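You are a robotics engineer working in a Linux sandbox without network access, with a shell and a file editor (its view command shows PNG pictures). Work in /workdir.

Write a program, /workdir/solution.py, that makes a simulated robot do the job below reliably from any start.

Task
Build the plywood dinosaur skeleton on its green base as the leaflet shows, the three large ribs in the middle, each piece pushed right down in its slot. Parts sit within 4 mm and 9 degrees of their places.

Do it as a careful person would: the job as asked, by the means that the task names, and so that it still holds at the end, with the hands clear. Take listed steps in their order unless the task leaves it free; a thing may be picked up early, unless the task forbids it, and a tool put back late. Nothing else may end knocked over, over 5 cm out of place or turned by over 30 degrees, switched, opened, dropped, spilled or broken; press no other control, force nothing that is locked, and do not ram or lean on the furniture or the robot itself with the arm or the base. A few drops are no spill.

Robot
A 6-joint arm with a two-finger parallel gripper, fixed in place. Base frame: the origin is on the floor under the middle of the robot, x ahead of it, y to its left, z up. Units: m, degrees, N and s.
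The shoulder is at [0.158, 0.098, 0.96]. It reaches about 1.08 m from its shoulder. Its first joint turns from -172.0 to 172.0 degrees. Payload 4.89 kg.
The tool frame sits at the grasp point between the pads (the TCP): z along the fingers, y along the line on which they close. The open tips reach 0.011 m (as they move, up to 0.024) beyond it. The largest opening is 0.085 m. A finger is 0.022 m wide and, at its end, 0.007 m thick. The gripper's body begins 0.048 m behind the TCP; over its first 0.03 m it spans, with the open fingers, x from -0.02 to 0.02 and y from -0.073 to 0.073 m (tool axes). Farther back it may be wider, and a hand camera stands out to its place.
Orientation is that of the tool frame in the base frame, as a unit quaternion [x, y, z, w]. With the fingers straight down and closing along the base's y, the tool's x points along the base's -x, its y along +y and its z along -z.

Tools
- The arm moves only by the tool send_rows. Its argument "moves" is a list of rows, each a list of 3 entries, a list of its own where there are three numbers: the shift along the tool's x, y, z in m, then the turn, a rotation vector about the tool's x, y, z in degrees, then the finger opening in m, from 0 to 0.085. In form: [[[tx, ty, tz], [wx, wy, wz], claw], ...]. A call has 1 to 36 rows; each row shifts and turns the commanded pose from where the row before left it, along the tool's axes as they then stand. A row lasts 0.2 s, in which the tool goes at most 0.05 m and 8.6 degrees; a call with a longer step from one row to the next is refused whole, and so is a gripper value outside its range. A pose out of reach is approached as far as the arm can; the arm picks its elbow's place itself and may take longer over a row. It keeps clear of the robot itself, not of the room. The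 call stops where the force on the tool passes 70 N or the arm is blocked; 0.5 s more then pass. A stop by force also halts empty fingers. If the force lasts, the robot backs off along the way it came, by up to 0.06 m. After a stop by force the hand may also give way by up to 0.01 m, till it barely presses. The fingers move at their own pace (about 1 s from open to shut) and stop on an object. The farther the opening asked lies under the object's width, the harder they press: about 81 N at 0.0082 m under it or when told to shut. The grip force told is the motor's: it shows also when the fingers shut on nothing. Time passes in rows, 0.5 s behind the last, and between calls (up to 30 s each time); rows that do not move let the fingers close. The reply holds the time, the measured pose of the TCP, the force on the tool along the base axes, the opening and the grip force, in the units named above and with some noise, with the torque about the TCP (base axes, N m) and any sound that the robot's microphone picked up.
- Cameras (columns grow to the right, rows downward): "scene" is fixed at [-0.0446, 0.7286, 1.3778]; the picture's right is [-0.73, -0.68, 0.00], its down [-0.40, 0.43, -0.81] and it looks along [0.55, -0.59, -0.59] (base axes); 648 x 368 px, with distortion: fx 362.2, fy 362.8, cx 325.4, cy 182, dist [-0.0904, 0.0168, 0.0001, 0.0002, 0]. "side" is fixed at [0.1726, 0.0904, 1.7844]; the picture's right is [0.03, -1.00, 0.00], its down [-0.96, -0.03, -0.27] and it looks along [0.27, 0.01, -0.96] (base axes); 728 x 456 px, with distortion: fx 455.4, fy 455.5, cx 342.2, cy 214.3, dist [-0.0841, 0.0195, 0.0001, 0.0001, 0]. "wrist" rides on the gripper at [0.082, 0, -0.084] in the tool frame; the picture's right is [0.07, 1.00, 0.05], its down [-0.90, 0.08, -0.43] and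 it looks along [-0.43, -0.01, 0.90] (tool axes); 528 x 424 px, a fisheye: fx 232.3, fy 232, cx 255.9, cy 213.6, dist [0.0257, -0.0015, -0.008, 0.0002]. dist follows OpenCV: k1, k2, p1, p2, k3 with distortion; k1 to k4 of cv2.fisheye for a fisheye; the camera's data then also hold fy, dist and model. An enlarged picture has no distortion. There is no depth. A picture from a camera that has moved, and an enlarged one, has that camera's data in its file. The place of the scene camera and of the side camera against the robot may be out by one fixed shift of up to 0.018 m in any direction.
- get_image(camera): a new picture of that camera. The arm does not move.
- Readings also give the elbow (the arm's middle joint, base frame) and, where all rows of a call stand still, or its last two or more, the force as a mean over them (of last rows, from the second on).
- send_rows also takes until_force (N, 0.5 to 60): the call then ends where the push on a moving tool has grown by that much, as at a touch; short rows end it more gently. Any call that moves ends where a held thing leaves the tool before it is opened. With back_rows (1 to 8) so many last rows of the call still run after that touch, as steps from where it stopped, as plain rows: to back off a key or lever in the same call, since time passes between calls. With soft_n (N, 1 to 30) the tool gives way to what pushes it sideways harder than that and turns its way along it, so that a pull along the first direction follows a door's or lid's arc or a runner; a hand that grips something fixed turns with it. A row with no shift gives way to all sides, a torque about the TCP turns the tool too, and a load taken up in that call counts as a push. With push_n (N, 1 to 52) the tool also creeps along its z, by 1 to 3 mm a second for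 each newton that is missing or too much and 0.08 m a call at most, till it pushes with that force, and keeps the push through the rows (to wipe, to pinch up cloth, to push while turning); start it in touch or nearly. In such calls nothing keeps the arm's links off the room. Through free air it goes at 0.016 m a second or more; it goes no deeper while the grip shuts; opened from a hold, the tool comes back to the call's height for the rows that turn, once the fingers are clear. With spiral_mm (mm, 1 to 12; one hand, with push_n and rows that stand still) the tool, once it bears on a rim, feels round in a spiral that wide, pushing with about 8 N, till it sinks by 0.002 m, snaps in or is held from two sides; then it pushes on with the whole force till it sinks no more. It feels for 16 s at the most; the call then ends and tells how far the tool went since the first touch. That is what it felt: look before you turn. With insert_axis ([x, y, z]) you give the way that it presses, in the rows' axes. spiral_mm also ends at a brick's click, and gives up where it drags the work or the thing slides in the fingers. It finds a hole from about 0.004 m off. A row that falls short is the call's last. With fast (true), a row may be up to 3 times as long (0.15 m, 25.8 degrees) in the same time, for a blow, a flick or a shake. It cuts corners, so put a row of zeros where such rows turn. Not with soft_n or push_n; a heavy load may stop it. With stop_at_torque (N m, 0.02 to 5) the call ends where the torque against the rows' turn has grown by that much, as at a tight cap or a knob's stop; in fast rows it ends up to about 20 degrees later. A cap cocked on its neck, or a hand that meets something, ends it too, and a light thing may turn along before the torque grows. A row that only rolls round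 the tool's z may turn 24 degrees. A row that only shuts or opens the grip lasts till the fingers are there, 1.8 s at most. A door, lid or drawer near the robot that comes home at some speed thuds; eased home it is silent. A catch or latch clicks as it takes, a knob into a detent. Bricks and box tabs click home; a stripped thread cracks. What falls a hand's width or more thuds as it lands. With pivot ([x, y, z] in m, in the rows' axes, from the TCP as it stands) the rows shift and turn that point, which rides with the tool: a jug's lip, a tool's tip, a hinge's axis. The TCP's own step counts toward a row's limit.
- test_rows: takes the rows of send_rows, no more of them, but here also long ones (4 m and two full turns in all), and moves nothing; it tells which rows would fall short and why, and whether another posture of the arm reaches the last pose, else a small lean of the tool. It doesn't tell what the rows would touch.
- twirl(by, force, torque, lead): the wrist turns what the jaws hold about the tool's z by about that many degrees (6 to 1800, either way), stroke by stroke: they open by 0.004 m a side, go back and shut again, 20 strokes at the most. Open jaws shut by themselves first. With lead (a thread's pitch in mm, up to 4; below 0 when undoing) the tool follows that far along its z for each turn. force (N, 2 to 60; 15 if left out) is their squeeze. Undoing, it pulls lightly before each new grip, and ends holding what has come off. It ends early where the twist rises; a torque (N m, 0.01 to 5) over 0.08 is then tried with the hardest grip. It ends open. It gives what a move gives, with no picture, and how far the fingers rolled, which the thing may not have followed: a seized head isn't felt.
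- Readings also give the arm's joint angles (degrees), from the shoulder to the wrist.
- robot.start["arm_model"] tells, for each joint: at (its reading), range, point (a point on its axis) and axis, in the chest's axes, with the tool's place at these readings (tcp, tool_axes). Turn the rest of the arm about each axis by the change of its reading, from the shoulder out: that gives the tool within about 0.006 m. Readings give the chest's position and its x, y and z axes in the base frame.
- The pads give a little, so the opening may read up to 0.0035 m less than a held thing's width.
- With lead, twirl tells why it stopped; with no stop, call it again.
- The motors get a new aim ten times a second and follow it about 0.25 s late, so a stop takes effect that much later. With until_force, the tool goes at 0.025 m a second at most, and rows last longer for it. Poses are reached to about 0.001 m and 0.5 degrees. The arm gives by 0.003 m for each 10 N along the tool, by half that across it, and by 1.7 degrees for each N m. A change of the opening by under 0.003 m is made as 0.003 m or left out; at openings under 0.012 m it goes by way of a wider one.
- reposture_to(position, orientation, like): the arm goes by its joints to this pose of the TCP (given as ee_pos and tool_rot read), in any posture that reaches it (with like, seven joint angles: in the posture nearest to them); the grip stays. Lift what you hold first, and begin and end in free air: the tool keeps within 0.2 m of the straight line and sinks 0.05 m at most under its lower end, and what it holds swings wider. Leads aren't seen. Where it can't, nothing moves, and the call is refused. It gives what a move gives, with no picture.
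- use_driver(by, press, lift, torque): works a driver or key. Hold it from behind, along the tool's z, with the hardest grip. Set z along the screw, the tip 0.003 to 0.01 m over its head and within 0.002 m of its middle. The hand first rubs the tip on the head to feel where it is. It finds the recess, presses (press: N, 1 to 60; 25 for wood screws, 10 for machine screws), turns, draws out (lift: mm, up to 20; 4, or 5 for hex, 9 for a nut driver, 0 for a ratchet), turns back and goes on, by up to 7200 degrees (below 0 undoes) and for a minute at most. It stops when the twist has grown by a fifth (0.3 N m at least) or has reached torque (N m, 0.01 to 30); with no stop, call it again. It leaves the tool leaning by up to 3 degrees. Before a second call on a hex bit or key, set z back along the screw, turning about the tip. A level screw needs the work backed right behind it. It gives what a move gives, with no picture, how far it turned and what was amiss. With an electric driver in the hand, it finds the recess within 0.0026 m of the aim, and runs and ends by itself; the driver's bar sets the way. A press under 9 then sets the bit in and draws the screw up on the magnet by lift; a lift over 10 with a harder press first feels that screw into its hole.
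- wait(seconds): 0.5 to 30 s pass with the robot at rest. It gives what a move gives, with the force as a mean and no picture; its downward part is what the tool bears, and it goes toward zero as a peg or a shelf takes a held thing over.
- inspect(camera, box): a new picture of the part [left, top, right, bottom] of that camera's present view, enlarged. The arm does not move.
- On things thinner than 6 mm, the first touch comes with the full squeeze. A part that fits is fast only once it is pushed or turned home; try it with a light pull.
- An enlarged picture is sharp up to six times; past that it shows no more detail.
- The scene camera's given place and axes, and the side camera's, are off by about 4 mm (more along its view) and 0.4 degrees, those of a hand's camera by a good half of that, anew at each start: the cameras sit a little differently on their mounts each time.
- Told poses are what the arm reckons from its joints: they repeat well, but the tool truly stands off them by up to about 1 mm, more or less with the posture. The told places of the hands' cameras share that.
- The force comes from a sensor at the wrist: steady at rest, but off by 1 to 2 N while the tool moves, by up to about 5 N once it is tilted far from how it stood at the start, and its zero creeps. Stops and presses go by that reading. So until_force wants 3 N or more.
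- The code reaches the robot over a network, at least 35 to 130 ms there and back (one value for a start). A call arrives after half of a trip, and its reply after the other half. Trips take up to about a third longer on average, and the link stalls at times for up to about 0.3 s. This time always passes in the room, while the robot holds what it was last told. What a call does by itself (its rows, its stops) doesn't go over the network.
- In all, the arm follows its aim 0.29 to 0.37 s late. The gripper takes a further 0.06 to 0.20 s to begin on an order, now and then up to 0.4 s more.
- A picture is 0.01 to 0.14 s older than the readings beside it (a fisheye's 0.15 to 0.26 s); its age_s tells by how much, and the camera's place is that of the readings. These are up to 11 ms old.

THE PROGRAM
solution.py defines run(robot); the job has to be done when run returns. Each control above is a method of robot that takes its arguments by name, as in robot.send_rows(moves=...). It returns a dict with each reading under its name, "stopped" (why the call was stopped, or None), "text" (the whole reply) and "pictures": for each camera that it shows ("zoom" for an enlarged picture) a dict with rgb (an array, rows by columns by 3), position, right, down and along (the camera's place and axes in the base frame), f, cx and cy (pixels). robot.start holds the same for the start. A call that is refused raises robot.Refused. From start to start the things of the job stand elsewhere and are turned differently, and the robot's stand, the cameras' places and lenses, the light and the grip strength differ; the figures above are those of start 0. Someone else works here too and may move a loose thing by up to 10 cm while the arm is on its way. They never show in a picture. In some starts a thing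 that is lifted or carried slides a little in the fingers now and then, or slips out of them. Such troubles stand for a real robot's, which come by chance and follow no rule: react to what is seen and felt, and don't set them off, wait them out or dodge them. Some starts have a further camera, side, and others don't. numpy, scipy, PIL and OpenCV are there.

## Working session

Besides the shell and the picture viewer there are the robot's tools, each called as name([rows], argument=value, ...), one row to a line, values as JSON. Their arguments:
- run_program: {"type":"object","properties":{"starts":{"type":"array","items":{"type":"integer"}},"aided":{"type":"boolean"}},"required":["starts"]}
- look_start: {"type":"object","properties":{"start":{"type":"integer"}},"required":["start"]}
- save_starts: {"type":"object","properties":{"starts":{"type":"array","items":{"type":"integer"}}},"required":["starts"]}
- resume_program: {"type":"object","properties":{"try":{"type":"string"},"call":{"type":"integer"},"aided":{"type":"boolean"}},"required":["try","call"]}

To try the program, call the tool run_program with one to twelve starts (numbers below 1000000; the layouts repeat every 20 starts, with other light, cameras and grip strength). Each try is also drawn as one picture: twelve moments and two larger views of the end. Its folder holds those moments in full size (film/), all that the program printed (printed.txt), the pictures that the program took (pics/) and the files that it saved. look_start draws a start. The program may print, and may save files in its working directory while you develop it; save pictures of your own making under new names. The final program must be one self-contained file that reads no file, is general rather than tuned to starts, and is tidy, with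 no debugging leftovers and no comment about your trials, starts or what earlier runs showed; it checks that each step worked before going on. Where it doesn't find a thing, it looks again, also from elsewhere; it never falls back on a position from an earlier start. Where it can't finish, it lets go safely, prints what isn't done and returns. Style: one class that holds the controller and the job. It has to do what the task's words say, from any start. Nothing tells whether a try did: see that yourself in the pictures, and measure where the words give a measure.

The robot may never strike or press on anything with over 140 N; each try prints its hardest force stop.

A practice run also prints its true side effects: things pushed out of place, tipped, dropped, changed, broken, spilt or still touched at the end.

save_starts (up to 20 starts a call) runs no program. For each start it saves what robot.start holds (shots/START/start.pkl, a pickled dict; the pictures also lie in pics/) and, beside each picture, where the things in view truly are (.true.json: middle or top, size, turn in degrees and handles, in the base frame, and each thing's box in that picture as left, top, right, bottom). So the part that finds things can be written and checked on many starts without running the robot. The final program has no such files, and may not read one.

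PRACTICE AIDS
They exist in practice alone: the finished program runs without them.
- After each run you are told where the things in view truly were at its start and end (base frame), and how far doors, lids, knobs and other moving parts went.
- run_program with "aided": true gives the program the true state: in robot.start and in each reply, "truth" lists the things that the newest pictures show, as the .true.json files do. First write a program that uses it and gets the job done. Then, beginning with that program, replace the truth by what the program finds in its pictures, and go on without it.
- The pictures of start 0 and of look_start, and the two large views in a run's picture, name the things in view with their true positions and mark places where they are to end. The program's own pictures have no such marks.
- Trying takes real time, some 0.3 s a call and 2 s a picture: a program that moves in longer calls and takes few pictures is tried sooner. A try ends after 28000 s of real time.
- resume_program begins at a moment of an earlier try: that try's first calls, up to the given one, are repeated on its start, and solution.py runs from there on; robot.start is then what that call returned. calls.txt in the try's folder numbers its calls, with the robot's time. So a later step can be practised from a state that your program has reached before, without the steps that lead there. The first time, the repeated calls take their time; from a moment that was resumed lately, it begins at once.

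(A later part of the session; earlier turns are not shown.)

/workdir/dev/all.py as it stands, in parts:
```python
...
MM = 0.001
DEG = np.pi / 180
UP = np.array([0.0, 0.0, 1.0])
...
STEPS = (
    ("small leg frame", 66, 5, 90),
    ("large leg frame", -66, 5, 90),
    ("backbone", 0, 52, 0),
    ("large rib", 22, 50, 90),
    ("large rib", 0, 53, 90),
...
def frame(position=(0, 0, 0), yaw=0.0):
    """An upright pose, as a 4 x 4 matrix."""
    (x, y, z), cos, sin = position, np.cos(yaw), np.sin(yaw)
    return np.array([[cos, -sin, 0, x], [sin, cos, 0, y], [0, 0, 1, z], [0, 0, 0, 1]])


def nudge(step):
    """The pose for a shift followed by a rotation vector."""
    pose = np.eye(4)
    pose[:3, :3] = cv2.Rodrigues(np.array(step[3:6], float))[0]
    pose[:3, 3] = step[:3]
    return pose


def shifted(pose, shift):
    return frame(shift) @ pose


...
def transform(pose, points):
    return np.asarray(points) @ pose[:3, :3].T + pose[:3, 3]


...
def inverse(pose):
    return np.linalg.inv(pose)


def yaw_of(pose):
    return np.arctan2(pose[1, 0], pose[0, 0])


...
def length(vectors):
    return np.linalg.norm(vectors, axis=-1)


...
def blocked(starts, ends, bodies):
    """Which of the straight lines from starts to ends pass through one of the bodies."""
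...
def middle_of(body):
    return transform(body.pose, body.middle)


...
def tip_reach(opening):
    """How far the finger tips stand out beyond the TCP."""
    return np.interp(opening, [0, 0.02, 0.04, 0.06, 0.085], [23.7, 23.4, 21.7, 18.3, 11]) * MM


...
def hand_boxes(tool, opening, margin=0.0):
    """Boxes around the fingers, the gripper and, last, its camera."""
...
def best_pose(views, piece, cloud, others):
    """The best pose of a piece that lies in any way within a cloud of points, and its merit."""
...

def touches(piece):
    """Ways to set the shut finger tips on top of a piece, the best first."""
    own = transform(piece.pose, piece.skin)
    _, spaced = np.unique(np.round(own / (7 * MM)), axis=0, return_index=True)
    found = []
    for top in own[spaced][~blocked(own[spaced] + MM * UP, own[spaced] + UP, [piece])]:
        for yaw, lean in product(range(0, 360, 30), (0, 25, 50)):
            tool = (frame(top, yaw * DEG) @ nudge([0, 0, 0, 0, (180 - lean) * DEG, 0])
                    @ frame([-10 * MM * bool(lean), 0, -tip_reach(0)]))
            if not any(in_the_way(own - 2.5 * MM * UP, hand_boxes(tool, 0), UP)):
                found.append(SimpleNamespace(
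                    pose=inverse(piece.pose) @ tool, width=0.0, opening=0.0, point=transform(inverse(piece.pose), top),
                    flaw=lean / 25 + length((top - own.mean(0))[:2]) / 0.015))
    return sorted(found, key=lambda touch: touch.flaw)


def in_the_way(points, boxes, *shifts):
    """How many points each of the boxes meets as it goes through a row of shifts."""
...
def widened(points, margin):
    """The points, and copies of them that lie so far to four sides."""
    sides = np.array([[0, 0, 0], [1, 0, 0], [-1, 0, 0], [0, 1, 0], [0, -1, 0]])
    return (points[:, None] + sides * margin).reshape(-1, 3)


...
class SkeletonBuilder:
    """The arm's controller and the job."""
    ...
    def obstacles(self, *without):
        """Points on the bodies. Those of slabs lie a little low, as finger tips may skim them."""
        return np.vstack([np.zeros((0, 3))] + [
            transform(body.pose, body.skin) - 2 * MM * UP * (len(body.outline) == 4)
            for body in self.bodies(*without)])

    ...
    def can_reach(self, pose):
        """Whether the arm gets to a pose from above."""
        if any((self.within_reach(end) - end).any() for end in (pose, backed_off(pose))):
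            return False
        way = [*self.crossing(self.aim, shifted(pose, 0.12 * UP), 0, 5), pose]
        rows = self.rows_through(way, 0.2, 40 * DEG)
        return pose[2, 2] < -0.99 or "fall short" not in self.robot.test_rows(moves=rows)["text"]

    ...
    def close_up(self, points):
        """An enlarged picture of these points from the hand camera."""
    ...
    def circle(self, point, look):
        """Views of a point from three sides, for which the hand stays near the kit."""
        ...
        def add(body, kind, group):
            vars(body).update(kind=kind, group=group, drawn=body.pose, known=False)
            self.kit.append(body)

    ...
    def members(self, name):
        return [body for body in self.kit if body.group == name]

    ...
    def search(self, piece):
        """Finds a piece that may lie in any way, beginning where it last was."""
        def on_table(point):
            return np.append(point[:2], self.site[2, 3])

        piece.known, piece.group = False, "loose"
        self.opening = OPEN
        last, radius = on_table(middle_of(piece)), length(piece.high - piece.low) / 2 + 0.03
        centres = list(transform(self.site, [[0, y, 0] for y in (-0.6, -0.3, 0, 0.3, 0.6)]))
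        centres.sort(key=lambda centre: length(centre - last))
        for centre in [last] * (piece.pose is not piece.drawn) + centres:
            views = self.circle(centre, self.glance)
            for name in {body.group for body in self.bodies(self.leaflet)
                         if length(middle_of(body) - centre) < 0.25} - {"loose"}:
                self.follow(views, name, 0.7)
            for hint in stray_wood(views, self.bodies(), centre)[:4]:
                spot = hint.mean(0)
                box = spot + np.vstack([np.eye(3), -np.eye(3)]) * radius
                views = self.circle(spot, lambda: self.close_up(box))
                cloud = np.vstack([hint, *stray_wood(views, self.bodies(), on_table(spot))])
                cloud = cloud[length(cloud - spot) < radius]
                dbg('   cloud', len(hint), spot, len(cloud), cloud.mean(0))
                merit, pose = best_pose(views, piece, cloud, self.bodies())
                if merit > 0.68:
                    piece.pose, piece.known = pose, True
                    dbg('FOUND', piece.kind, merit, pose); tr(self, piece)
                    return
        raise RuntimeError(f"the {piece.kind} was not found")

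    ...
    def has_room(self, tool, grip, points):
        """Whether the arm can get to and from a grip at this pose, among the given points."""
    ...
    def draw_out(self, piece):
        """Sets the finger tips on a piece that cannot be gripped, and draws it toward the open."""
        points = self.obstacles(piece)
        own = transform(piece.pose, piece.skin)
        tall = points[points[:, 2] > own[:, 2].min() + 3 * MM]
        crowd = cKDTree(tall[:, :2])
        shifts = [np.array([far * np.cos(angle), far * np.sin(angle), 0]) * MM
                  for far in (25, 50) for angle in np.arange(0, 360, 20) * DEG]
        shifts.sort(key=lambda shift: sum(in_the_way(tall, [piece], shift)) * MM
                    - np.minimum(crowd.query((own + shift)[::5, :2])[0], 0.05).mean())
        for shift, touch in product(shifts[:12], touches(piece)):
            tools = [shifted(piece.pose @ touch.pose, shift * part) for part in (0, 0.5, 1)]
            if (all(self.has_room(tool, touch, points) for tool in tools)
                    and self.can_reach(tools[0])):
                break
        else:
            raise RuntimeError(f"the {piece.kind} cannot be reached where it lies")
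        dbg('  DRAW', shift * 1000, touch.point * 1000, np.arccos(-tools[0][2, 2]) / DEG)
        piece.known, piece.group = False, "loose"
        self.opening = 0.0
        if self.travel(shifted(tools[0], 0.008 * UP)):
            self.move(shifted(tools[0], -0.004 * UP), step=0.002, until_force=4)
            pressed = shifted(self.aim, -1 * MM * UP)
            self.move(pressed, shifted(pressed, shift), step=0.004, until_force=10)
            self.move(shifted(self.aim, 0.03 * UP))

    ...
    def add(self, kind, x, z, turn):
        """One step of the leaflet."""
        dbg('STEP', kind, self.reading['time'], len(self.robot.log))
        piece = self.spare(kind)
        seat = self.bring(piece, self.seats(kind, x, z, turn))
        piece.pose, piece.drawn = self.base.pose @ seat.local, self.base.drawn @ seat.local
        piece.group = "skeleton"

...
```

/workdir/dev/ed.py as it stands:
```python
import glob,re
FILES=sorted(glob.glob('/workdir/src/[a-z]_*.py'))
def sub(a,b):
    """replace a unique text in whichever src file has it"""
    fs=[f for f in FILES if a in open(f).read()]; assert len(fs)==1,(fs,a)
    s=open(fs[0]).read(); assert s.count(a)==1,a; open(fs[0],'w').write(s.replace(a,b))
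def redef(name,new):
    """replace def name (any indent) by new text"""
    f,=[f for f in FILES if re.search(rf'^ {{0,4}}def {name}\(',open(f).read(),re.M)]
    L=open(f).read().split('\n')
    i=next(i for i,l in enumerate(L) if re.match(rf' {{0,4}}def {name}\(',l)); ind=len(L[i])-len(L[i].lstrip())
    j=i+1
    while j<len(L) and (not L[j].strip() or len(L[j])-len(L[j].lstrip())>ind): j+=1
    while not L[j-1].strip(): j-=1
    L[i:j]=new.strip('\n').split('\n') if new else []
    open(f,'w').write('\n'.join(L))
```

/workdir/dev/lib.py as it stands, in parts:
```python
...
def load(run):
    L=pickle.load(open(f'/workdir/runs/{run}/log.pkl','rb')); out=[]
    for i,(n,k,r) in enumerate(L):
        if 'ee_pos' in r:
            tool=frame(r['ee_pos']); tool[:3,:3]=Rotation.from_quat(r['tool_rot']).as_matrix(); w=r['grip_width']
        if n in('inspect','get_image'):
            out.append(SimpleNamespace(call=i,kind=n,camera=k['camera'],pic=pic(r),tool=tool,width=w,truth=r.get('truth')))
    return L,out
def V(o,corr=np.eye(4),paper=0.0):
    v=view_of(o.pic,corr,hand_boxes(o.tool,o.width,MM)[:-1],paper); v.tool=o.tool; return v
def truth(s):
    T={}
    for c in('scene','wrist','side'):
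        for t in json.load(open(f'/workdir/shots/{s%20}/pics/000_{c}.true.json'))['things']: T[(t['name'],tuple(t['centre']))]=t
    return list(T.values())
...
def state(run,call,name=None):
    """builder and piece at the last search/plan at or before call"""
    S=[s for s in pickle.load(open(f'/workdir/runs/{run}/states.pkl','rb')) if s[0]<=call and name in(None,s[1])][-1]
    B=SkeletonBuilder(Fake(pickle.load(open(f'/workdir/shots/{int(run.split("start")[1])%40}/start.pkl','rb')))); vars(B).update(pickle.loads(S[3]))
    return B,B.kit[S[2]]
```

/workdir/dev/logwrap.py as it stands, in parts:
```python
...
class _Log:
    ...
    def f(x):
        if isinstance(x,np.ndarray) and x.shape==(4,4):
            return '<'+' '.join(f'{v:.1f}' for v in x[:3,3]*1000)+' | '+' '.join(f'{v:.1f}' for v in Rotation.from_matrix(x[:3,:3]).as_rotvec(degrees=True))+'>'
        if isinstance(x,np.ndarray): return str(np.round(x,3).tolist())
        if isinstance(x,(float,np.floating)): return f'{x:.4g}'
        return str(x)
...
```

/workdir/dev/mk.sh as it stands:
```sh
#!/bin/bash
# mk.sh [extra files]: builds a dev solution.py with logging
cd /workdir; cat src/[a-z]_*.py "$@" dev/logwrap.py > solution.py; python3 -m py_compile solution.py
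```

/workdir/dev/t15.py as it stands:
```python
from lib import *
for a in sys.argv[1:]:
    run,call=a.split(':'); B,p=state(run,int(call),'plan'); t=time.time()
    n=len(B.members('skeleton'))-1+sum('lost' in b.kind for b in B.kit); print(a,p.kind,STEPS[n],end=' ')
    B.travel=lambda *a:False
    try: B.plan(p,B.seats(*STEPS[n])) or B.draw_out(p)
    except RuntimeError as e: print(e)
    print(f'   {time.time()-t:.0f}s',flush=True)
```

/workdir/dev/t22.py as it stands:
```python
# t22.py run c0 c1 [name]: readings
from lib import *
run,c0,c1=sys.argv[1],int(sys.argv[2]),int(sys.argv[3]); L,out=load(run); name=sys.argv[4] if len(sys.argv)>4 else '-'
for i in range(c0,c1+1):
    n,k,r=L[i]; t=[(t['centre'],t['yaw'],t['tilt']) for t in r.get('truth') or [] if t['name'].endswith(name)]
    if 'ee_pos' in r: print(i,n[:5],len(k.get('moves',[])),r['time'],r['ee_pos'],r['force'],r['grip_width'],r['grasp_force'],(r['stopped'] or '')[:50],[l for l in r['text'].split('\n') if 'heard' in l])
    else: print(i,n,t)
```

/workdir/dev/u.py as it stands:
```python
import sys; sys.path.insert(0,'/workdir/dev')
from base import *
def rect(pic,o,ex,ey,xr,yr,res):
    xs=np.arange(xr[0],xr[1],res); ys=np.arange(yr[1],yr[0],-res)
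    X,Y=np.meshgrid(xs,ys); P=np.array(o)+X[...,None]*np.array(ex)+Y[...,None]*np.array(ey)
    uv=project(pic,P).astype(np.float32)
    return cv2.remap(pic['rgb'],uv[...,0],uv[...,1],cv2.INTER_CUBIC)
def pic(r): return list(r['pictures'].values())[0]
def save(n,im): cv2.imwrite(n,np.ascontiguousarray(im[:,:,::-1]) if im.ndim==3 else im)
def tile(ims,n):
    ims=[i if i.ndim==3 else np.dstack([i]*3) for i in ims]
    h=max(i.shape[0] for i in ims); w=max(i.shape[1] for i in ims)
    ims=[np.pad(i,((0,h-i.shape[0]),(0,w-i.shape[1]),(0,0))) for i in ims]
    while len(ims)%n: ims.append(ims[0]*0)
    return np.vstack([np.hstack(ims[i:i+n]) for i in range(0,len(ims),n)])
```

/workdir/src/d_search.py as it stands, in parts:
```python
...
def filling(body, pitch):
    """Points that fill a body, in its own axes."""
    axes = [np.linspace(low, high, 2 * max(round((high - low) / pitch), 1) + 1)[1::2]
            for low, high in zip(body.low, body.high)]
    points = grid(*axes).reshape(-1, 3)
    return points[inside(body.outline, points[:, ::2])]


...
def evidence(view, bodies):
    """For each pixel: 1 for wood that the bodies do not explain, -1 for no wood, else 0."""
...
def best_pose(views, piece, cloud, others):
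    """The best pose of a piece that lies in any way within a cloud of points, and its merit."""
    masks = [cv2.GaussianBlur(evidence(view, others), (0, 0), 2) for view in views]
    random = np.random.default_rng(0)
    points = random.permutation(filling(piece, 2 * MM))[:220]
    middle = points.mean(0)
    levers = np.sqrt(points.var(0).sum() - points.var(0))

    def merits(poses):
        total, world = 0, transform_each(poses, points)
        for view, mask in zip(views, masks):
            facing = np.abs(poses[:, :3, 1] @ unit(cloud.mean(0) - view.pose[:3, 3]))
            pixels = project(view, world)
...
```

View /workdir/dev/a.png

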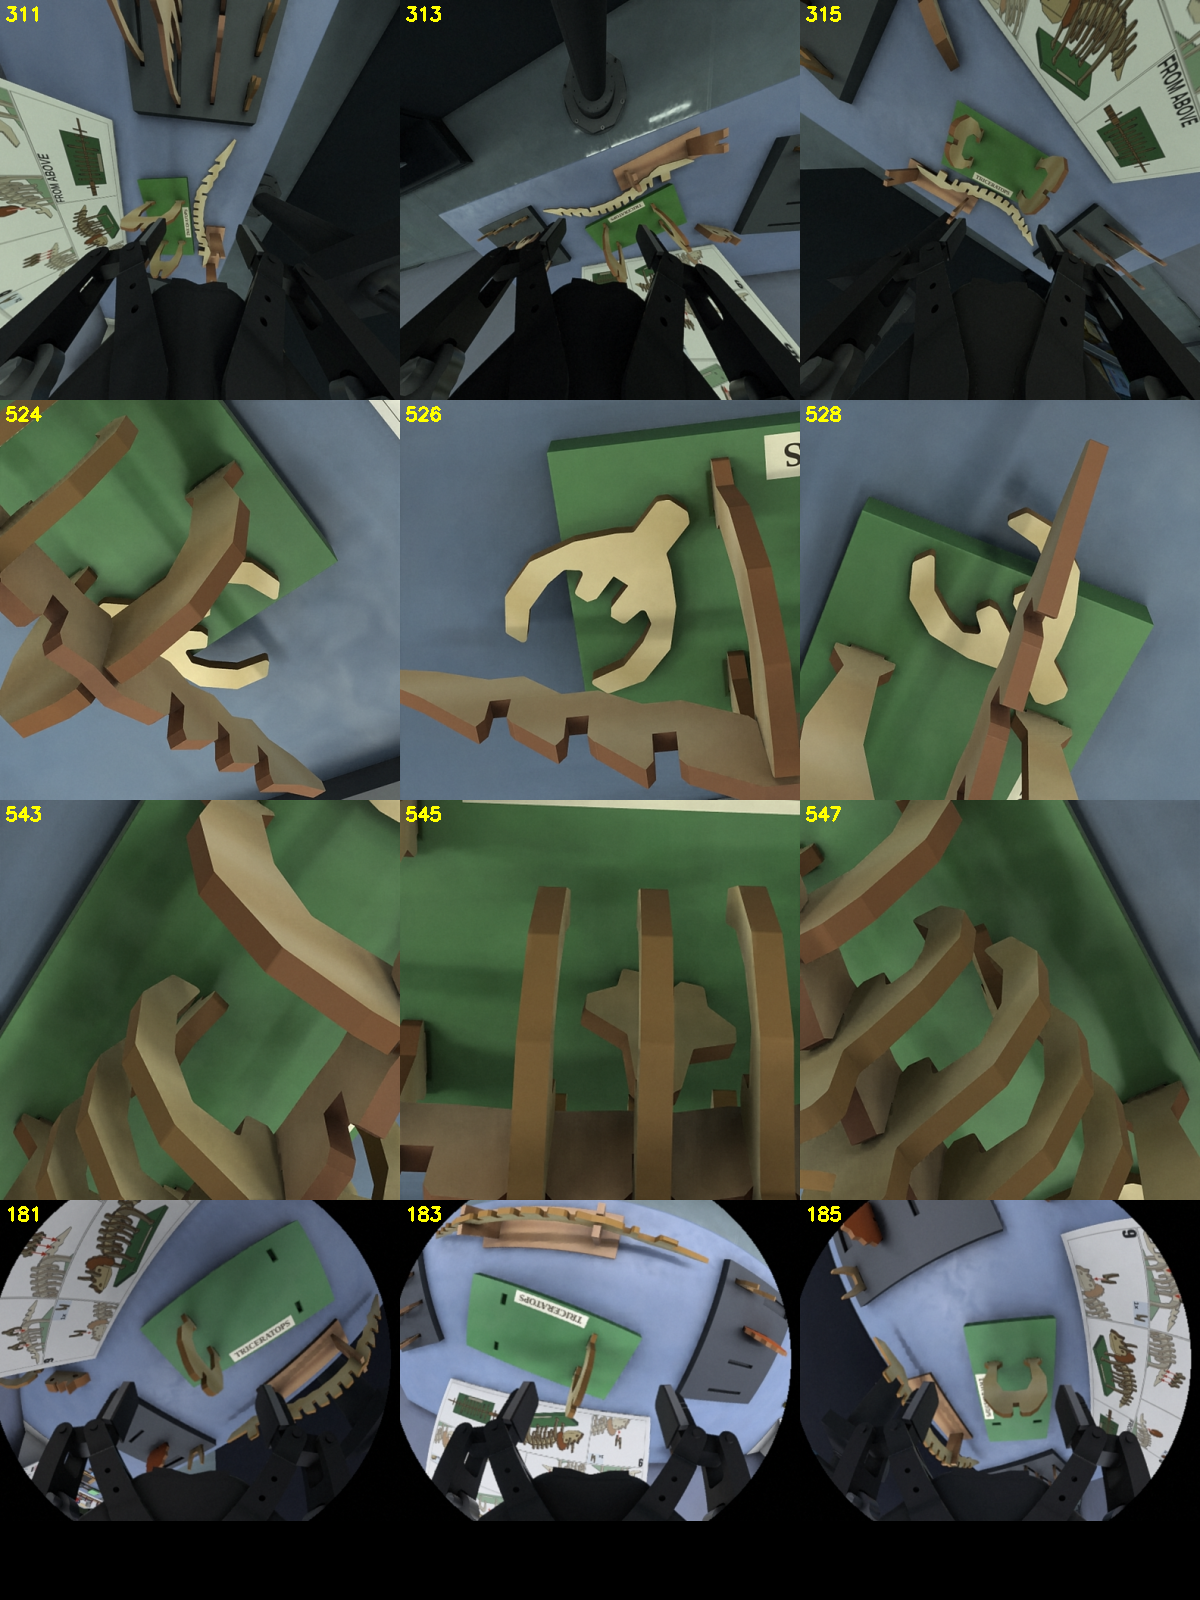

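```bash
cd /workdir/dev && cat > t32.py <<'E'
# best_pose regression: t32.py [kind or name part ...]
import os; os.environ['OMP_NUM_THREADS']='1'
import lib
from lib import *
from multiprocessing import Pool
cv2.setNumThreads(1)
def one(f):
    c=pickle.load(open(f,'rb'))
    if sys.argv[1:] and not any(a in f or a in c.piece.kind for a in sys.argv[1:]): return
    msg=[]; lib.dbg=lambda *a: msg.append(np.round(a[-1],2))
    views=[V(o,c.corr,c.paper) for o in c.tri]; t=time.time()
    m,pose=best_pose(views,c.piece,c.cloud,c.others)
    e=length(transform(pose,c.piece.middle)-c.truth['centre'])*1000; dt=np.arccos(pose[2,2])/DEG-c.truth['tilt']
    good=e<3 and abs(dt)<4
    return good and m>0.68, good and m>0.78, f"{f[6:-4]} {c.piece.kind} tilt {c.truth['tilt']} merit {m:.2f} err {e:.1f} {dt:.0f} {time.time()-t:.0f}s {msg[-1]}"
if __name__=='__main__':
    R=[r for r in Pool(2).imap(one,sorted(glob.glob('cases/*.pkl'))) if r]
    for r in R:
        if not r[1] or len(R)<16: print('ok ' if r[0] else 'BAD',r[2])
    print(sum(r[0] for r in R),len(R))
E
time python3 t32.py
```

```text
BAD 018_start1_0972 skull tilt 179 merit 0.51 err 4.1 -172 3s [0.21 0.24 0.39 0.39 0.25 0.23 0.19 0.21 0.51 0.51 0.22]
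ok  018_start2_0484 backbone tilt 117 merit 0.76 err 0.5 -0 3s [0.76 0.76 0.76 0.76 0.76 0.38 0.43 0.4  0.39 0.39 0.35 0.4 ]
BAD 022_start37_0395 skull tilt 0 merit 0.25 err 55.2 97 3s [0.19 0.12 0.19 0.18 0.25 0.19 0.18 0.15 0.17 0.23 0.16 0.17]
ok  025_start12_0051 small leg frame tilt 90 merit 0.74 err 0.8 0 3s [0.72 0.72 0.72 0.71 0.72 0.72 0.73 0.74 0.72 0.44 0.72 0.33]
BAD 025_start12_0219 backbone tilt 39 merit 0.33 err 78.9 -14 3s [0.27 0.29 0.27 0.21 0.26 0.25 0.28 0.31 0.33 0.3  0.22 0.27]
BAD 025_start12_1832 skull tilt 21 merit 0.35 err 1.7 20 3s [0.33 0.33 0.19 0.35 0.3  0.33 0.22 0.25]
BAD 025_start3_0150 backbone tilt 1 merit 0.73 err 3.9 1 3s [0.73 0.62 0.51 0.42 0.4  0.44 0.41 0.43 0.45 0.44 0.43 0.45]
BAD 025_start3_0767 skull tilt 0 merit 0.34 err 0.5 28 2s [0.29 0.22 0.34 0.14 0.33 0.29]
BAD 025_start8_0311 backbone tilt 94 merit 0.66 err 1.8 0 3s [0.65 0.66 0.65 0.66 0.34 0.65 0.35 0.54 0.38 0.37 0.38 0.43]
157 164
real	2m25.864s
user	4m5.061s
sys	0m5.595s
```

```bash
cd /workdir/dev && cp ../src/d_search.py d_search.bak && python3 - <<'E'
from ed import *
sub('''    masks = [cv2.GaussianBlur(evidence(view, others), (0, 0), 2) for view in views]
''','''    masks = [cv2.GaussianBlur(evidence(view, others), (0, 0), 2) for view in views]
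    masks = [np.minimum(mask, 3 * mask) for mask in masks]
''')
E
python3 t32.py skull backbone; cp d_search.bak ../src/d_search.py;  python3 - <<'E'
from ed import *
sub('''random.permutation(filling(piece, 2 * MM))[:220]''','random.permutation(piece.skin)[:220]')
E
python3 t32.py skull backbone;  cp d_search.bak ../src/d_search.py
```

```text
ok  018_start2_0484 backbone tilt 117 merit 0.76 err 0.5 -0 3s [0.76 0.76 0.76 0.35 0.76 0.37 0.37 0.35 0.76 0.25 0.38 0.31]
BAD 022_start37_0395 skull tilt 0 merit 0.25 err 55.3 97 2s [0.22 0.22 0.25 0.2  0.2  0.15 0.24 0.19 0.21 0.18 0.16 0.15]
BAD 025_start12_0219 backbone tilt 39 merit 0.40 err 49.2 69 2s [0.27 0.23 0.28 0.35 0.32 0.36 0.29 0.33 0.35 0.35 0.4  0.39]
BAD 025_start3_0150 backbone tilt 1 merit 0.61 err 2.5 7 3s [0.46 0.6  0.61 0.44 0.55 0.48 0.54 0.45 0.34 0.49 0.47 0.47]
BAD 025_start8_0311 backbone tilt 94 merit 0.66 err 2.1 2 3s [0.65 0.65 0.65 0.64 0.65 0.65 0.61 0.66 0.43 0.65 0.38 0.34]
20 24
ok  018_start2_0484 backbone tilt 117 merit 0.76 err 0.6 -0 3s [0.76 0.75 0.36 0.31 0.29 0.76 0.76 0.36 0.27 0.37 0.38 0.23]
BAD 022_start37_0395 skull tilt 0 merit 0.23 err 61.2 82 2s [0.18 0.2  0.19 0.23 0.16 0.2  0.2  0.19 0.17 0.18 0.15 0.16]
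BAD 025_start12_0219 backbone tilt 39 merit 0.30 err 131.2 71 2s [0.3  0.27 0.22 0.24 0.22 0.29 0.29 0.28 0.23 0.27 0.25 0.21]
BAD 025_start1_0197 backbone tilt 2 merit 0.51 err 18.4 5 3s [0.51 0.4  0.5  0.38 0.36 0.41 0.35 0.3  0.38 0.37 0.39 0.38]
BAD 025_start8_0311 backbone tilt 94 merit 0.66 err 2.1 2 3s [0.65 0.65 0.65 0.65 0.65 0.39 0.51 0.4  0.42 0.57 0.56 0.66]
20 24
```

```bash
cd /workdir/dev && python3 - <<'E'
from ed import *
sub('''    masks = [cv2.GaussianBlur(evidence(view, others), (0, 0), 2) for view in views]
''','''    masks = [cv2.GaussianBlur(evidence(view, others), (0, 0), 2) for view in views]
    masks = [np.where(mask < 0, 3 * mask, mask) for mask in masks]
''')
sub('''                box = spot + np.vstack([np.eye(3), -np.eye(3)]) * radius
                views = self.circle(spot, lambda: self.close_up(box))''','''                views = self.circle(spot, lambda: self.close_up(widened(hint, 0.05)))''')
E
python3 t32.py; cat > t29.py <<'E'
from lib import *
for a in sys.argv[1:]:
  run,call=a.split(':'); B,p=state(run,int(call),'plan')
  points=B.obstacles(p); own=transform(p.pose,p.skin)
  print(a,'piece in base',transform(inverse(B.base.pose),own).min(0)*1000,transform(inverse(B.base.pose),own).max(0)*1000, 'base yaw',yaw_of(B.base.pose)/DEG)
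  for b in B.members('backbone holder'): print('  stand',(transform(inverse(B.base.pose),middle_of(b))*1000).round())
  _, spaced = np.unique(np.round(own / (7 * MM)), axis=0, return_index=True)
  t=time.time()
  for top in own[spaced][~blocked(own[spaced] + MM * UP, own[spaced] + UP, [p])]:
    ok=[]
    for yaw, lean,roll in product(range(0, 360, 30), (25,40, 55),(0,90,180,270)):
        tool = (frame(top, yaw * DEG+yaw_of(B.base.pose)) @ nudge([0, 0, 0, 0, (180 - lean) * DEG, 0]) @ frame([-(7 if roll%180 else 10) * MM * np.sign(lean), 0, -tip_reach(0)],roll*DEG))
        g=SimpleNamespace(width=0.,opening=0.)
        if B.has_room(tool,g,points): ok.append((yaw,lean,roll))
    if ok: print((transform(inverse(B.base.pose),top)*1000).round(),ok)
  print(time.time()-t)
E
python3 t29.py 025_start1:529 025_start1:548 024_start7:842
```

```text
ok  018_start2_0484 backbone tilt 117 merit 0.76 err 0.5 -0 3s [0.76 0.76 0.76 0.35 0.76 0.37 0.37 0.35 0.76 0.25 0.38 0.31]
BAD 022_start37_0395 skull tilt 0 merit 0.25 err 55.3 97 2s [0.22 0.22 0.25 0.2  0.2  0.15 0.24 0.19 0.21 0.18 0.16 0.15]
ok  025_start12_0051 small leg frame tilt 90 merit 0.73 err 0.8 0 3s [0.73 0.72 0.33 0.33 0.3  0.29 0.27 0.25 0.32 0.25 0.29 0.29]
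BAD 025_start12_0219 backbone tilt 39 merit 0.40 err 49.2 69 2s [0.27 0.23 0.28 0.35 0.32 0.36 0.29 0.33 0.35 0.35 0.4  0.39]
BAD 025_start3_0150 backbone tilt 1 merit 0.61 err 2.5 7 2s [0.46 0.6  0.61 0.44 0.55 0.48 0.54 0.45 0.34 0.49 0.47 0.47]
BAD 025_start8_0311 backbone tilt 94 merit 0.66 err 2.1 2 3s [0.65 0.65 0.65 0.64 0.65 0.65 0.61 0.66 0.43 0.65 0.38 0.34]
160 164
025_start1:529 piece in base [-139.55038763  -32.99832112   14.32767925] [-73.12535518  36.99872461  20.49299016] base yaw 128.28699634085194
  stand [-20. 165.   4.]
  stand [ 42. 163.  42.]
  stand [-81. 166.  42.]
[-80.  20.  17.] [(330, 55, 90)]
[-86. -19.  18.] [(30, 55, 90)]
[-91. -25.  15.] [(0, 40, 90), (0, 40, 270)]
[-91. -25.  18.] [(0, 40, 90), (0, 40, 270), (0, 55, 90), (0, 55, 270), (30, 55, 90)]
[-102.  -31.   15.] [(0, 40, 90), (0, 40, 270), (30, 40, 90)]
[-102.  -31.   18.] [(0, 40, 90), (0, 40, 270), (0, 55, 90), (0, 55, 270), (30, 40, 90), (30, 55, 90)]
[-94. -29.  15.] [(0, 40, 90), (0, 40, 270)]
[-94. -29.  18.] [(0, 40, 90), (0, 40, 270), (0, 55, 90), (0, 55, 270), (30, 55, 90)]
[-112.  -29.   15.] [(0, 25, 90), (0, 25, 270), (0, 40, 90), (0, 40, 270), (0, 55, 90), (0, 55, 270), (30, 40, 90), (60, 40, 180)]
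[-112.  -29.   18.] [(0, 25, 90), (0, 25, 270), (0, 40, 90), (0, 40, 270), (0, 55, 90), (0, 55, 270), (30, 40, 90), (30, 55, 90), (60, 25, 0), (60, 25, 180), (60, 40, 90), (60, 40, 180)]
[-105.  -32.   15.] [(0, 40, 90), (0, 40, 270), (30, 40, 90)]
[-105.  -32.   18.] [(0, 40, 90), (0, 40, 270), (0, 55, 90), (0, 55, 270), (30, 40, 90), (30, 55, 90)]
11.004396677017212
025_start1:548 piece in base [-15.57747941 -23.61616698  14.68259776] [23.90232409 -5.84148955 55.61917257] base yaw 128.28983711364904
  stand [-19. 164.   4.]
  stand [ 42. 163.  42.]
  stand [-81. 166.  42.]
6.551598072052002
024_start7:842 piece in base [-60.51984075 -63.08404417  17.47159986] [-16.71467842 -18.75406243  24.1212017 ] base yaw 148.41157796297438
  stand [ 35. 175.   4.]
  stand [104. 170.  48.]
  stand [-34. 179.  48.]
8.370943307876587
```

```bash
cd /workdir; grep -l DRAW runs/*/dbg.txt; ls dev | tr '\n' ' '; ls runs | tr '\n' ' '; head -5 runs/025_start1/calls.txt; sed -n 512,535p runs/025_start1/calls.txt | cut -c1-120; wc -l runs/025_start1/calls.txt; du -sh runs; df -h /workdir | tail -1
```

```text
runs/025_start1/dbg.txt
runs/025_start9/dbg.txt
a.png all.py b.png base.py cases d_search.bak drop.py e1.py e2.py e3.py e4.py ed.py faceon.pkl final.py holders.py inhand.pkl leaf.png lib.py logwrap.py m_scene.png m_side.png m_wrist.png mk.sh mkcases.py moved.py parts.png prof.out rep.py sizes.py src_v1 stats.py survey.pkl t1.py t10.py t11.py t12.py t13.py t14.py t15.py t16.py t2.py t20.py t21.py t22.py t23.py t24.py t25.py t26.py t27.py t28.py t29.py t3.py t30.py t31.py t32.py t4.py t5.py t6.py t7.py t8.py t9.py tab.py u.py v1.py v2.py v3.py v4.py x1.py x2.py 002_start1 003_start0 004_start0 005_start0 006_start0 007_start0 009_start0 009_start15 009_start4 010_start4 011_start4 012_start0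 012_start1 012_start2 013_start10 013_start11 013_start12 013_start13 013_start3 013_start5 013_start6 013_start7 013_start8 013_start9 014_start0 015_start5 016_start0 016_start12 016_start13 017_start1 017_start2 018_start1 018_start2 019_start2 020_start43 020_start46 021_start24 021_start27 021_start28 021_start29 021_start30 021_start31 022_start34 022_start35 022_start36 022_start37 022_start38 022_start39 023_start31 023_start34 023_start35 023_start37 024_start10 024_start15 024_start3 024_start7 025_start1 025_start12 025_start15 025_start3 025_start8 025_start9 1 0.1 s get_image
2 4.1 s send_rows
3 4.2 s get_image
4 4.2 s inspect
5 7.5 s send_rows
512 924.6 s test_rows
513 932.3 s send_rows
514 934.2 s send_rows
515 937.8 s send_rows
516 938.7 s send_rows
517 943.9 s send_rows
518 944.0 s get_image
519 948.8 s send_rows
520 948.8 s get_image
521 953.6 s send_rows
522 953.7 s get_image
523 958.5 s send_rows
524 958.5 s inspect
525 963.3 s send_rows
526 963.4 s inspect
527 968.2 s send_rows
528 968.3 s inspect
529 989.7 s send_rows
530 989.7 s inspect
531 993.5 s send_rows
532 996.2 s send_rows
533 998.2 s send_rows
534 1000.0 s send_rows
535 1002.5 s send_rows
777 runs/025_start1/calls.txt
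6.5G	runs
/dev/vda        252G  8.9G   73G  11% /
```

```bash
cd /workdir; for s in 1 9; do grep -E "FOUND|DRAW|plan|STEP" runs/025_start$s/dbg.txt | grep -B2 -A3 DRAW | cut -c1-150; done; cd dev; python3 - <<'E'
from ed import *
redef('touches','''def touches(piece):
    """Ways to set the shut finger tips on top of a piece, the best first."""
    def flaw(way):
        return way[1] / 25 + length((way[0] - own.mean(0))[:2]) / 0.015

    own = transform(piece.pose, piece.skin)
    tops = own[np.unique(np.round(own / (7 * MM)), axis=0, return_index=True)[1]]
    tops = tops[~blocked(tops + MM * UP, tops + UP, [piece])]
    ways = product(tops, (0, 25, 40, 54), range(0, 360, 30), range(0, 360, 90))
    for top, lean, yaw, roll in sorted(ways, key=flaw):
        edge = bool(lean) * (7 if roll % 180 else 10) * MM
        tool = (frame(top, yaw * DEG) @ nudge([0, 0, 0, 0, (180 - lean) * DEG, 0])
                @ frame([-edge, 0, -tip_reach(0)], roll * DEG))
        if not any(in_the_way(own - 2.5 * MM * UP, hand_boxes(tool, 0), UP)):
            yield SimpleNamespace(pose=inverse(piece.pose) @ tool, width=0.0, opening=0.0)
''')
sub('''        for shift, touch in product(shifts[:12], touches(piece)):''','''        usable = (touch for touch in touches(piece)
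                  if self.has_room(piece.pose @ touch.pose, touch, points))
        for shift, touch in product(shifts[:12], islice(usable, 200)):''')
sub("shift * 1000, touch.point * 1000, ","shift * 1000, touch.pose, ")
E
python3 t15.py 025_start1:529 025_start1:548 024_start7:842
```

```text
STEP small rib 861.1 493
FOUND small rib 0.8991 <537.6 418.2 753.2 | -69.8 -68.7 68.2>
  DRAW [-25.0, -43.301, 0.0] [-15.125, -2.781, 37.177] 50
FOUND small rib 0.8884 <531.8 405.7 753.0 | 68.1 -71.5 -72.2>
STEP tail bone 968.2 529
FOUND tail bone 0.8609 <445.8 501.6 750.9 | 8.7 14.1 115.5>
STEP small rib 726.6 658
FOUND small rib 0.8872 <561.7 224.7 762.9 | -87.1 -25.5 24.9>
  DRAW [-8.682, -49.24, 0.0] [-20.843, -3.05, 29.214] 50
FOUND small rib 0.8635 <558.0 197.7 763.0 | -88.4 -19.6 19.4>
  plan flat w25 at[-13  38] l45/45 f8.2 c27
FOUND small rib 0.931 <496.3 132.0 746.2 | -15.6 -118.9 119.8>
025_start1:529 small rib ('small rib', -44, 73, 90) the small rib cannot be reached where it lies
   17s
025_start1:548 tail bone ('tail bone', -94, 87, 90) the tail bone cannot be reached where it lies
   7s
024_start7:842 tail bone ('tail bone', -94, 87, 90) the tail bone cannot be reached where it lies
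   17s
```

```bash
cd /workdir/dev; python3 t22.py 025_start1 511 517 "small rib" | cut -c1-260; python3 - <<'E'
from lib import *
B,p=state('025_start1',529,'plan'); piece=p
points = B.obstacles(piece)
own = transform(piece.pose, piece.skin)
tall = points[points[:, 2] > own[:, 2].min() + 3 * MM]
crowd = cKDTree(tall[:, :2])
shifts = [np.array([far * np.cos(angle), far * np.sin(angle), 0]) * MM for far in (25, 50) for angle in np.arange(0, 360, 20) * DEG]
key=lambda shift: (sum(in_the_way(tall, [piece], shift)) * MM, np.minimum(crowd.query((own + shift)[::5, :2])[0], 0.05).mean())
print(key(np.zeros(3)))
usable = list(islice((touch for touch in touches(piece) if B.has_room(piece.pose @ touch.pose, touch, points)),200)); print(len(usable))
for s in sorted(shifts,key=lambda s:key(s)[0]-key(s)[1]):
    ok=[t for t in usable if all(B.has_room(shifted(piece.pose@t.pose,s*q),t,points) for q in(0.5,1))]
    print((s@B.base.pose[:3,:3]*1000).round(),np.round(key(s),4),len(ok),sum(B.can_reach(piece.pose@t.pose) for t in ok))
E
```

```text
511 inspect [([0.416, 0.53, 0.832], -139.0, 0), ([0.502, 0.419, 0.753], 89.0, 90)]
512 test_rows [([0.416, 0.53, 0.832], -139.0, 0), ([0.502, 0.419, 0.753], 89.0, 90)]
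513 send_ 27 932.3 [0.4936, 0.3941, 0.7861] [0.6, -0.9, 2.0] 0.0 70.4  []
514 send_ 6 934.2 [0.4937, 0.3943, 0.7796] [-0.1, -0.3, 2.3] 0.0 80.8 stopped in row 6: the force on the tool changed by []
515 send_ 14 937.8 [0.4687, 0.3503, 0.7787] [-0.3, -0.3, 1.3] 0.0 70.6  []
516 send_ 1 938.7 [0.4685, 0.3503, 0.8086] [-0.1, -0.7, 0.5] 0.0 70.5  []
517 send_ 22 943.9 [0.5365, 0.3991, 0.9044] [-1.2, 0.0, 1.0] 0.0853 0.0  []
(np.float64(0.0), np.float64(0.011867040643022107))
0
[-18.  46.  -0.] [0.     0.0411] 0 0
[-33.  37.  -0.] [0.     0.0374] 0 0
[-1. 50. -0.] [0.     0.0366] 0 0
[-16. -47.   0.] [0.     0.0324] 0 0
[  1. -50.   0.] [0.     0.0285] 0 0
[-31. -39.   0.] [0.     0.0283] 0 0
[-44.  24.  -0.] [0.     0.0276] 0 0
[16. 47. -0.] [0.     0.0262] 0 0
[-9. 23. -0.] [0.     0.0237] 0 0
[-1. 25. -0.] [0.     0.0228] 0 0
[-17.  19.  -0.] [0.     0.0222] 0 0
[ 8. 24. -0.] [0.     0.0191] 0 0
[-22.  12.  -0.] [0.     0.0187] 0 0
[-43. -26.   0.] [0.     0.0187] 0 0
[-49.   7.  -0.] [0.    0.017] 0 0
[ -8. -24.   0.] [0.     0.0162] 0 0
[  1. -25.   0.] [0.     0.0151] 0 0
[-25.   4.  -0.] [0.     0.0148] 0 0
[-15. -20.   0.] [0.     0.0147] 0 0
[-49. -10.  -0.] [0.     0.0126] 0 0
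[-21. -13.   0.] [0.     0.0125] 0 0
[-24.  -5.  -0.] [0.     0.0123] 0 0
[  9. -23.   0.] [0.     0.0117] 0 0
[15. 20. -0.] [0.004  0.0144] 0 0
[ 18. -46.   0.] [0.011 0.019] 0 0
[ 17. -19.   0.] [0.     0.0077] 0 0
[21. 13. -0.] [0.011  0.0107] 0 0
[ 22. -12.   0.] [0.01   0.0055] 0 0
[31. 39. -0.] [0.02   0.0155] 0 0
[24.  5.  0.] [0.013  0.0081] 0 0
[43. 26. -0.] [0.017  0.0112] 0 0
[25. -4.  0.] [0.012  0.0059] 0 0
[49. 10.  0.] [0.015  0.0072] 0 0
[ 33. -37.   0.] [0.022  0.0115] 0 0
[49. -7.  0.] [0.025  0.0059] 0 0
[ 44. -24.   0.] [0.028  0.0076] 0 0
```

```bash
cd /workdir/dev; python3 - <<'E'
from ed import *
sub('''    own = transform(piece.pose, piece.skin)
    tops = own[np.unique(np.round(own / (7 * MM)), axis=0, return_index=True)[1]]
    tops = tops[~blocked(tops + MM * UP, tops + UP, [piece])]
''','''    own = transform(piece.pose, filling(piece, 2 * MM))
    own = own[np.argsort(-own[:, 2])]
    tops = own[np.unique(np.round(own[:, :2] / (7 * MM)), axis=0, return_index=True)[1]]
''')
sub("in_the_way(own - 2.5 * MM * UP, hand_boxes(tool, 0), UP)","in_the_way(own - 1.5 * MM * UP, hand_boxes(tool, 0), UP)")
sub("pressed = shifted(self.aim, -1 * MM * UP)","pressed = shifted(self.aim, -2 * MM * UP)")
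sub("step=0.004, until_force=10)","step=0.004, until_force=14)")
E
python3 t15.py 025_start1:529 025_start1:512 025_start1:548 024_start7:842
cat > res.py <<'E'

RES = ('025_start1', 529)
def run(robot):
    import pickle
    S = [s for s in pickle.load(open(f'/workdir/runs/{RES[0]}/states.pkl', 'rb')) if s[0] <= RES[1]][-1]
    now, robot.start = robot.start, pickle.load(open(f'/workdir/runs/{RES[0]}/log.pkl', 'rb'))[0][2]
    B = SkeletonBuilder(robot)
    vars(B).update(pickle.loads(S[3]))
    B.reading = robot.wait(seconds=0.5); B.aim = B.tool
    n = len(B.members('skeleton')) - 1 + sum('lost' in b.kind for b in B.kit)
    B.add(*STEPS[n])
    print('added', STEPS[n])
E
cd ..; dev/mk.sh dev/res.py
```

```text
025_start1:529 small rib ('small rib', -44, 73, 90)   DRAW [-25.    -43.301   0.   ] [[ 0.691 -0.448 -0.567  0.02 ]
 [-0.636 -0.004 -0.772  0.027]
 [ 0.343  0.894 -0.288  0.048]
 [ 0.     0.     0.     1.   ]] 40.0
   30s
025_start1:512 small rib ('small rib', -44, 73, 90)   DRAW [-25.    -43.301   0.   ] [[-0.673  0.483  0.56  -0.024]
 [ 0.639 -0.002  0.769 -0.026]
 [ 0.373  0.875 -0.308  0.042]
 [ 0.     0.     0.     1.   ]] 40.0
   32s
025_start1:548 tail bone ('tail bone', -94, 87, 90) the tail bone cannot be reached where it lies
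   5s
024_start7:842 tail bone ('tail bone', -94, 87, 90) the tail bone cannot be reached where it lies
   16s
```

resume_program(try="025_start1", call=528, aided=true)

```text
start 1: the program ran to its end; ended at 2320 s after 797 calls; force stops 0; side effects: none; picture: runs/026_start1/film.png
truly, at the start (base frame, m): small leg frame middle [0.195, 0.69, 0.792], turned 135.0 degrees; large leg frame middle [0.235, 0.73, 0.797], turned 135.0 degrees; large rib middle [0.639, 0.294, 0.786], turned 115.0 degrees; large rib middle [0.676, 0.213, 0.786], turned 115.0 degrees; large rib middle [0.708, 0.277, 0.786], turned 115.0 degrees; small rib middle [0.588, 0.271, 0.777], turned 115.0 degrees; small rib middle [0.626, 0.19, 0.777], turned 115.0 degrees; tail bone middle [0.531, 0.263, 0.762], turned 115.0 degrees; tail bone middle [0.556, 0.207, 0.762], turned 115.0 degrees; tail bone middle [0.582, 0.151, 0.762], turned 115.0 degrees; neck frill middle [0.156, 0.65, 0.779], turned 135.0 degrees; horn piece middle [0.158, 0.57, 0.768], turned 135.0 degrees; dinosaur skull middle [0.285, 0.853, 0.758], turned -60.0 degrees; dinosaur backbone middle [0.325, 0.374, 0.783], turned -53.0 degrees; leg holder middle [0.176, 0.67, 0.743], turned -45.0 degrees; backbone holder middle [0.324, 0.374, 0.774], turned -53.0 degrees
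truly, at the end (base frame, m): small leg frame middle [0.378, 0.458, 0.791], turned -162.0 degrees; large leg frame middle [0.417, 0.342, 0.796], turned -162.0 degrees; large rib middle [0.391, 0.419, 0.827], turned -161.0 degrees; large rib middle [0.398, 0.4, 0.83], turned 19.0 degrees; large rib middle [0.404, 0.381, 0.831], turned -161.0 degrees; small rib middle [0.385, 0.439, 0.832], turned -161.0 degrees; small rib middle [0.746, 0.454, 0.772], turned 75.0 degrees; tail bone middle [0.531, 0.263, 0.762], turned 115.0 degrees; tail bone middle [0.556, 0.207, 0.762], turned 115.0 degrees; tail bone middle [0.582, 0.151, 0.762], turned 115.0 degrees; neck frill middle [0.156, 0.651, 0.779], turned 136.0 degrees; horn piece middle [0.158, 0.571, 0.768], turned 136.0 degrees; dinosaur skull middle [0.285, 0.853, 0.758], turned -60.0 degrees; dinosaur backbone middle [0.398, 0.399, 0.82], turned -72.0 degrees; rib holder middle [0.632, 0.242, 0.743], turned -65.0 degrees; leaflet middle [0.532, 0.67, 0.865], turned -48.0 degrees
Traceback (most recent call last):
  File "solution.py", line 1719, in run
    try: _run(w)
         ~~~~^^^
  File "solution.py", line 1704, in run
    B.add(*STEPS[n])
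    ~~~~~^^^^^^^^^^^
  File "solution.py", line 1656, in add
    seat = self.bring(piece, self.seats(kind, x, z, turn))
  File "solution.py", line 1626, in bring
    raise RuntimeError(f"the {piece.kind} could not be put in its place")
RuntimeError: the small rib could not be put in its place
```

```bash
cd /workdir/dev; grep -v -E "miss|held|slid" ../runs/026_start1/dbg.txt | cut -c1-150 | head -60; python3 - <<'E'
from lib import *
L,out=load('026_start1')
for i in range(0,50):
    n,k,r=L[i]
    if n=='test_rows': continue
    t=[(t['centre'],t['yaw'],t.get('tilt')) for t in r.get('truth') or [] if 'base' in t['name'] or 'small rib' in t['name'] and t['centre'][2]<0.8]
    if 'ee_pos' in r and r['grip_width']<0.08: print(i,n[:5],len(k.get('moves',[])),r['time'],r['ee_pos'],r['force'],r['grip_width'],(r['stopped'] or '')[:50])
    elif n=='get_image': print(i,n,t)
E
```

```text
STEP small rib 969.6 2
   fit backbone holder 3 0.8454 <0.0 0.2 -0.0 | -0.0 -0.0 0.2>
   fit base 8 0.9523 <0.0 0.1 0.0 | -0.0 -0.0 0.0>
   fit rib holder 4 0.9528 <0.1 0.0 -0.1 | -0.0 0.0 -0.0>
   cloud 384 [0.499, 0.407, 0.762] 886 [0.498, 0.406, 0.762]
   poses small rib 2.401 [0.909]
FOUND small rib 0.9094 <531.8 405.7 753.4 | 67.7 -71.7 -71.7>
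      truth [-0.261, -0.398, 0.14] 90 90
  DRAW [-25.0, -43.301, 0.0] <18.7 26.4 48.0 | 93.6 -51.8 -10.9> 40
   fit backbone holder 3 0.7857 <-0.0 0.2 -0.0 | -0.0 -0.0 -0.0>
   fit backbone holder 3 0.7847 <-0.0 0.2 -0.0 | -0.0 -0.0 -0.1>
   fit base 8 0.08869 <1.3 -0.7 0.0 | 0.0 -0.0 -0.5>
   fit base 8 0.158 <-22.3 16.7 -0.0 | 0.0 -0.0 -1.5>
   fit base 8 0.08869 <1.3 -0.7 0.0 | 0.0 -0.0 -0.5>
   fit rib holder 4 0.9228 <0.0 0.1 -0.1 | -0.0 0.0 0.0>
   cloud 3835 [0.449, 0.399, 0.799] 6262 [0.452, 0.398, 0.799]
   poses small rib 1.62 [0.29, 0.269, 0.25, 0.227, 0.32, 0.254, 0.306, 0.298, 0.273, 0.353, 0.294, 0.281]
   cloud 36 [0.468, 0.457, 0.799] 912 [0.454, 0.443, 0.81]
   poses small rib 1.033 [0.629, 0.495, 0.256, 0.317, 0.188, 0.585, 0.524, 0.245, 0.541, 0.335, 0.623, 0.29]
   fit backbone holder 3 0.7364 <-0.1 -0.0 -0.0 | -0.0 -0.0 0.3>
   fit backbone holder 3 0.7364 <-0.1 -0.0 -0.0 | -0.0 -0.0 0.4>
   fit base 8 0.1039 <1.1 1.7 0.0 | 0.0 0.0 -1.1>
   fit base 8 0.9618 <-20.8 28.2 0.1 | 0.0 -0.0 -7.7>
   cloud 115 [0.487, 0.344, 0.754] 656 [0.477, 0.36, 0.761]
   poses small rib 2.624 [0.907]
FOUND small rib 0.9073 <509.8 360.1 753.0 | -73.1 -61.8 61.7>
      truth [-0.247, 0.216, -0.384] 90 89.57
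  DRAW [-25.0, -43.301, 0.0] <-18.5 -26.3 42.4 | -56.0 -77.5 -120.2> 25
   fit backbone holder 3 0.7059 <0.0 -0.5 -0.0 | -0.0 0.0 -0.2>
   fit backbone holder 3 0.7078 <0.0 -0.5 -0.0 | -0.0 0.0 -0.2>
   fit base 8 0.08918 <-0.5 0.6 0.0 | 0.0 -0.0 -0.5>
   fit base 8 0.1165 <14.4 10.9 -0.0 | 0.0 0.0 2.1>
   fit base 8 0.08918 <-0.5 0.6 0.0 | 0.0 -0.0 -0.5>
   fit rib holder 4 0.8691 <0.3 -0.4 -0.1 | -0.0 -0.0 -0.0>
   cloud 291 [0.481, 0.384, 0.778] 1967 [0.458, 0.363, 0.789]
   poses small rib 1.389 [0.242, 0.222, 0.285, 0.252, 0.211, 0.192, 0.269, 0.241, 0.235, 0.181, 0.21, 0.215]
   cloud 3154 [0.435, 0.353, 0.796] 5639 [0.44, 0.351, 0.794]
   poses small rib 1.612 [0.413, 0.281, 0.45, 0.321, 0.23, 0.305, 0.308, 0.348, 0.423, 0.254, 0.267, 0.298]
   cloud 72 [0.45, 0.428, 0.789] 1272 [0.434, 0.415, 0.803]
   poses small rib 0.8874 [0.283, 0.333, 0.306, 0.212, 0.25, 0.33, 0.244, 0.157, 0.589, 0.525, 0.311, 0.237]
   cloud 21 [0.405, 0.523, 0.873] 140 [0.386, 0.507, 0.863]
   poses small rib 0.5564 [0.348, 0.348, 0.291, 0.384, 0.391, 0.325, 0.38, 0.353, 0.318, 0.382, 0.341, 0.306]
   fit backbone holder 3 0.6103 <-0.0 0.7 -0.0 | -0.0 0.0 0.3>
   fit backbone holder 3 0.6103 <-0.0 0.7 -0.0 | -0.0 0.0 0.3>
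   fit backbone holder 3 0.6103 <-0.0 0.7 -0.0 | -0.0 0.0 0.3>
   fit base 8 0.1134 <0.0 0.9 -0.0 | -0.0 -0.0 0.2>
   fit base 8 0.9553 <-22.9 24.7 -0.1 | -0.0 -0.0 -6.5>
   cloud 40 [0.47, 0.628, 0.817] 40 [0.47, 0.628, 0.817]
   poses small rib 0.06587 [0.56, 0.473, 0.5, 0.416, 0.5, 0.473, 0.392, 0.513, 0.398, 0.498, 0.38, 0.42]
   cloud 84 [0.471, 0.303, 0.755] 586 [0.457, 0.325, 0.762]
   poses small rib 2.679 [0.916]
FOUND small rib 0.9158 <488.9 321.2 753.2 | -74.8 -59.1 58.8>
      truth [-0.752, 0.326, 0.07] 90 89.78
  DRAW [-25.0, -43.301, 0.0] <-23.2 -24.6 43.5 | -108.1 -38.4 -80.9> 40
   fit backbone holder 3 0.2112 <1.8 -0.7 -0.0 | 0.0 -0.0 -0.2>
   fit backbone holder 3 0.7298 <1.5 11.4 -0.0 | -0.0 0.0 -7.7>
   fit base 8 0.0752 <0.0 1.5 -0.0 | -0.0 -0.0 0.6>
   fit base 8 0.1186 <4.1 1.9 0.0 | 0.0 -0.0 -5.1>
   fit base 8 0.0752 <0.0 1.5 -0.0 | -0.0 -0.0 0.6>
   fit rib holder 4 0.9456 <-0.2 -0.1 -0.0 | 0.0 -0.0 -0.0>
3 get_image [([0.496, 0.408, 0.753], 87.0, 90), ([0.441, 0.491, 0.743], -52.0, 0)]
5 get_image [([0.496, 0.408, 0.753], 87.0, 90), ([0.441, 0.491, 0.743], -52.0, 0)]
7 get_image [([0.496, 0.408, 0.753], 87.0, 90), ([0.441, 0.491, 0.743], -52.0, 0)]
15 send_ 21 1033.2 [0.483, 0.3896, 0.7872] [0.4, -1.1, 1.0] 0.0 
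16 send_ 6 1035.1 [0.4828, 0.3899, 0.7814] [0.5, -0.6, 1.0] 0.0 stopped in row 6: the force on the tool changed by
17 send_ 14 1038.6 [0.4591, 0.3473, 0.7813] [1.4, 2.9, 7.1] 0.0 
18 send_ 1 1039.6 [0.4579, 0.3462, 0.8093] [-0.4, -0.4, 0.7] 0.0 
20 get_image [([0.475, 0.366, 0.753], 80.0, 90), ([0.432, 0.457, 0.743], -59.0, 0)]
22 get_image [([0.475, 0.366, 0.753], 80.0, 90), ([0.432, 0.457, 0.743], -59.0, 0)]
24 get_image [([0.475, 0.366, 0.753], 80.0, 90), ([0.432, 0.457, 0.743], -59.0, 0)]
38 get_image [([0.475, 0.366, 0.753], 80.0, 90), ([0.432, 0.457, 0.743], -59.0, 0)]
40 get_image [([0.475, 0.366, 0.753], 80.0, 90), ([0.432, 0.457, 0.743], -59.0, 0)]
42 get_image [([0.475, 0.366, 0.753], 80.0, 90), ([0.432, 0.457, 0.743], -59.0, 0)]
```

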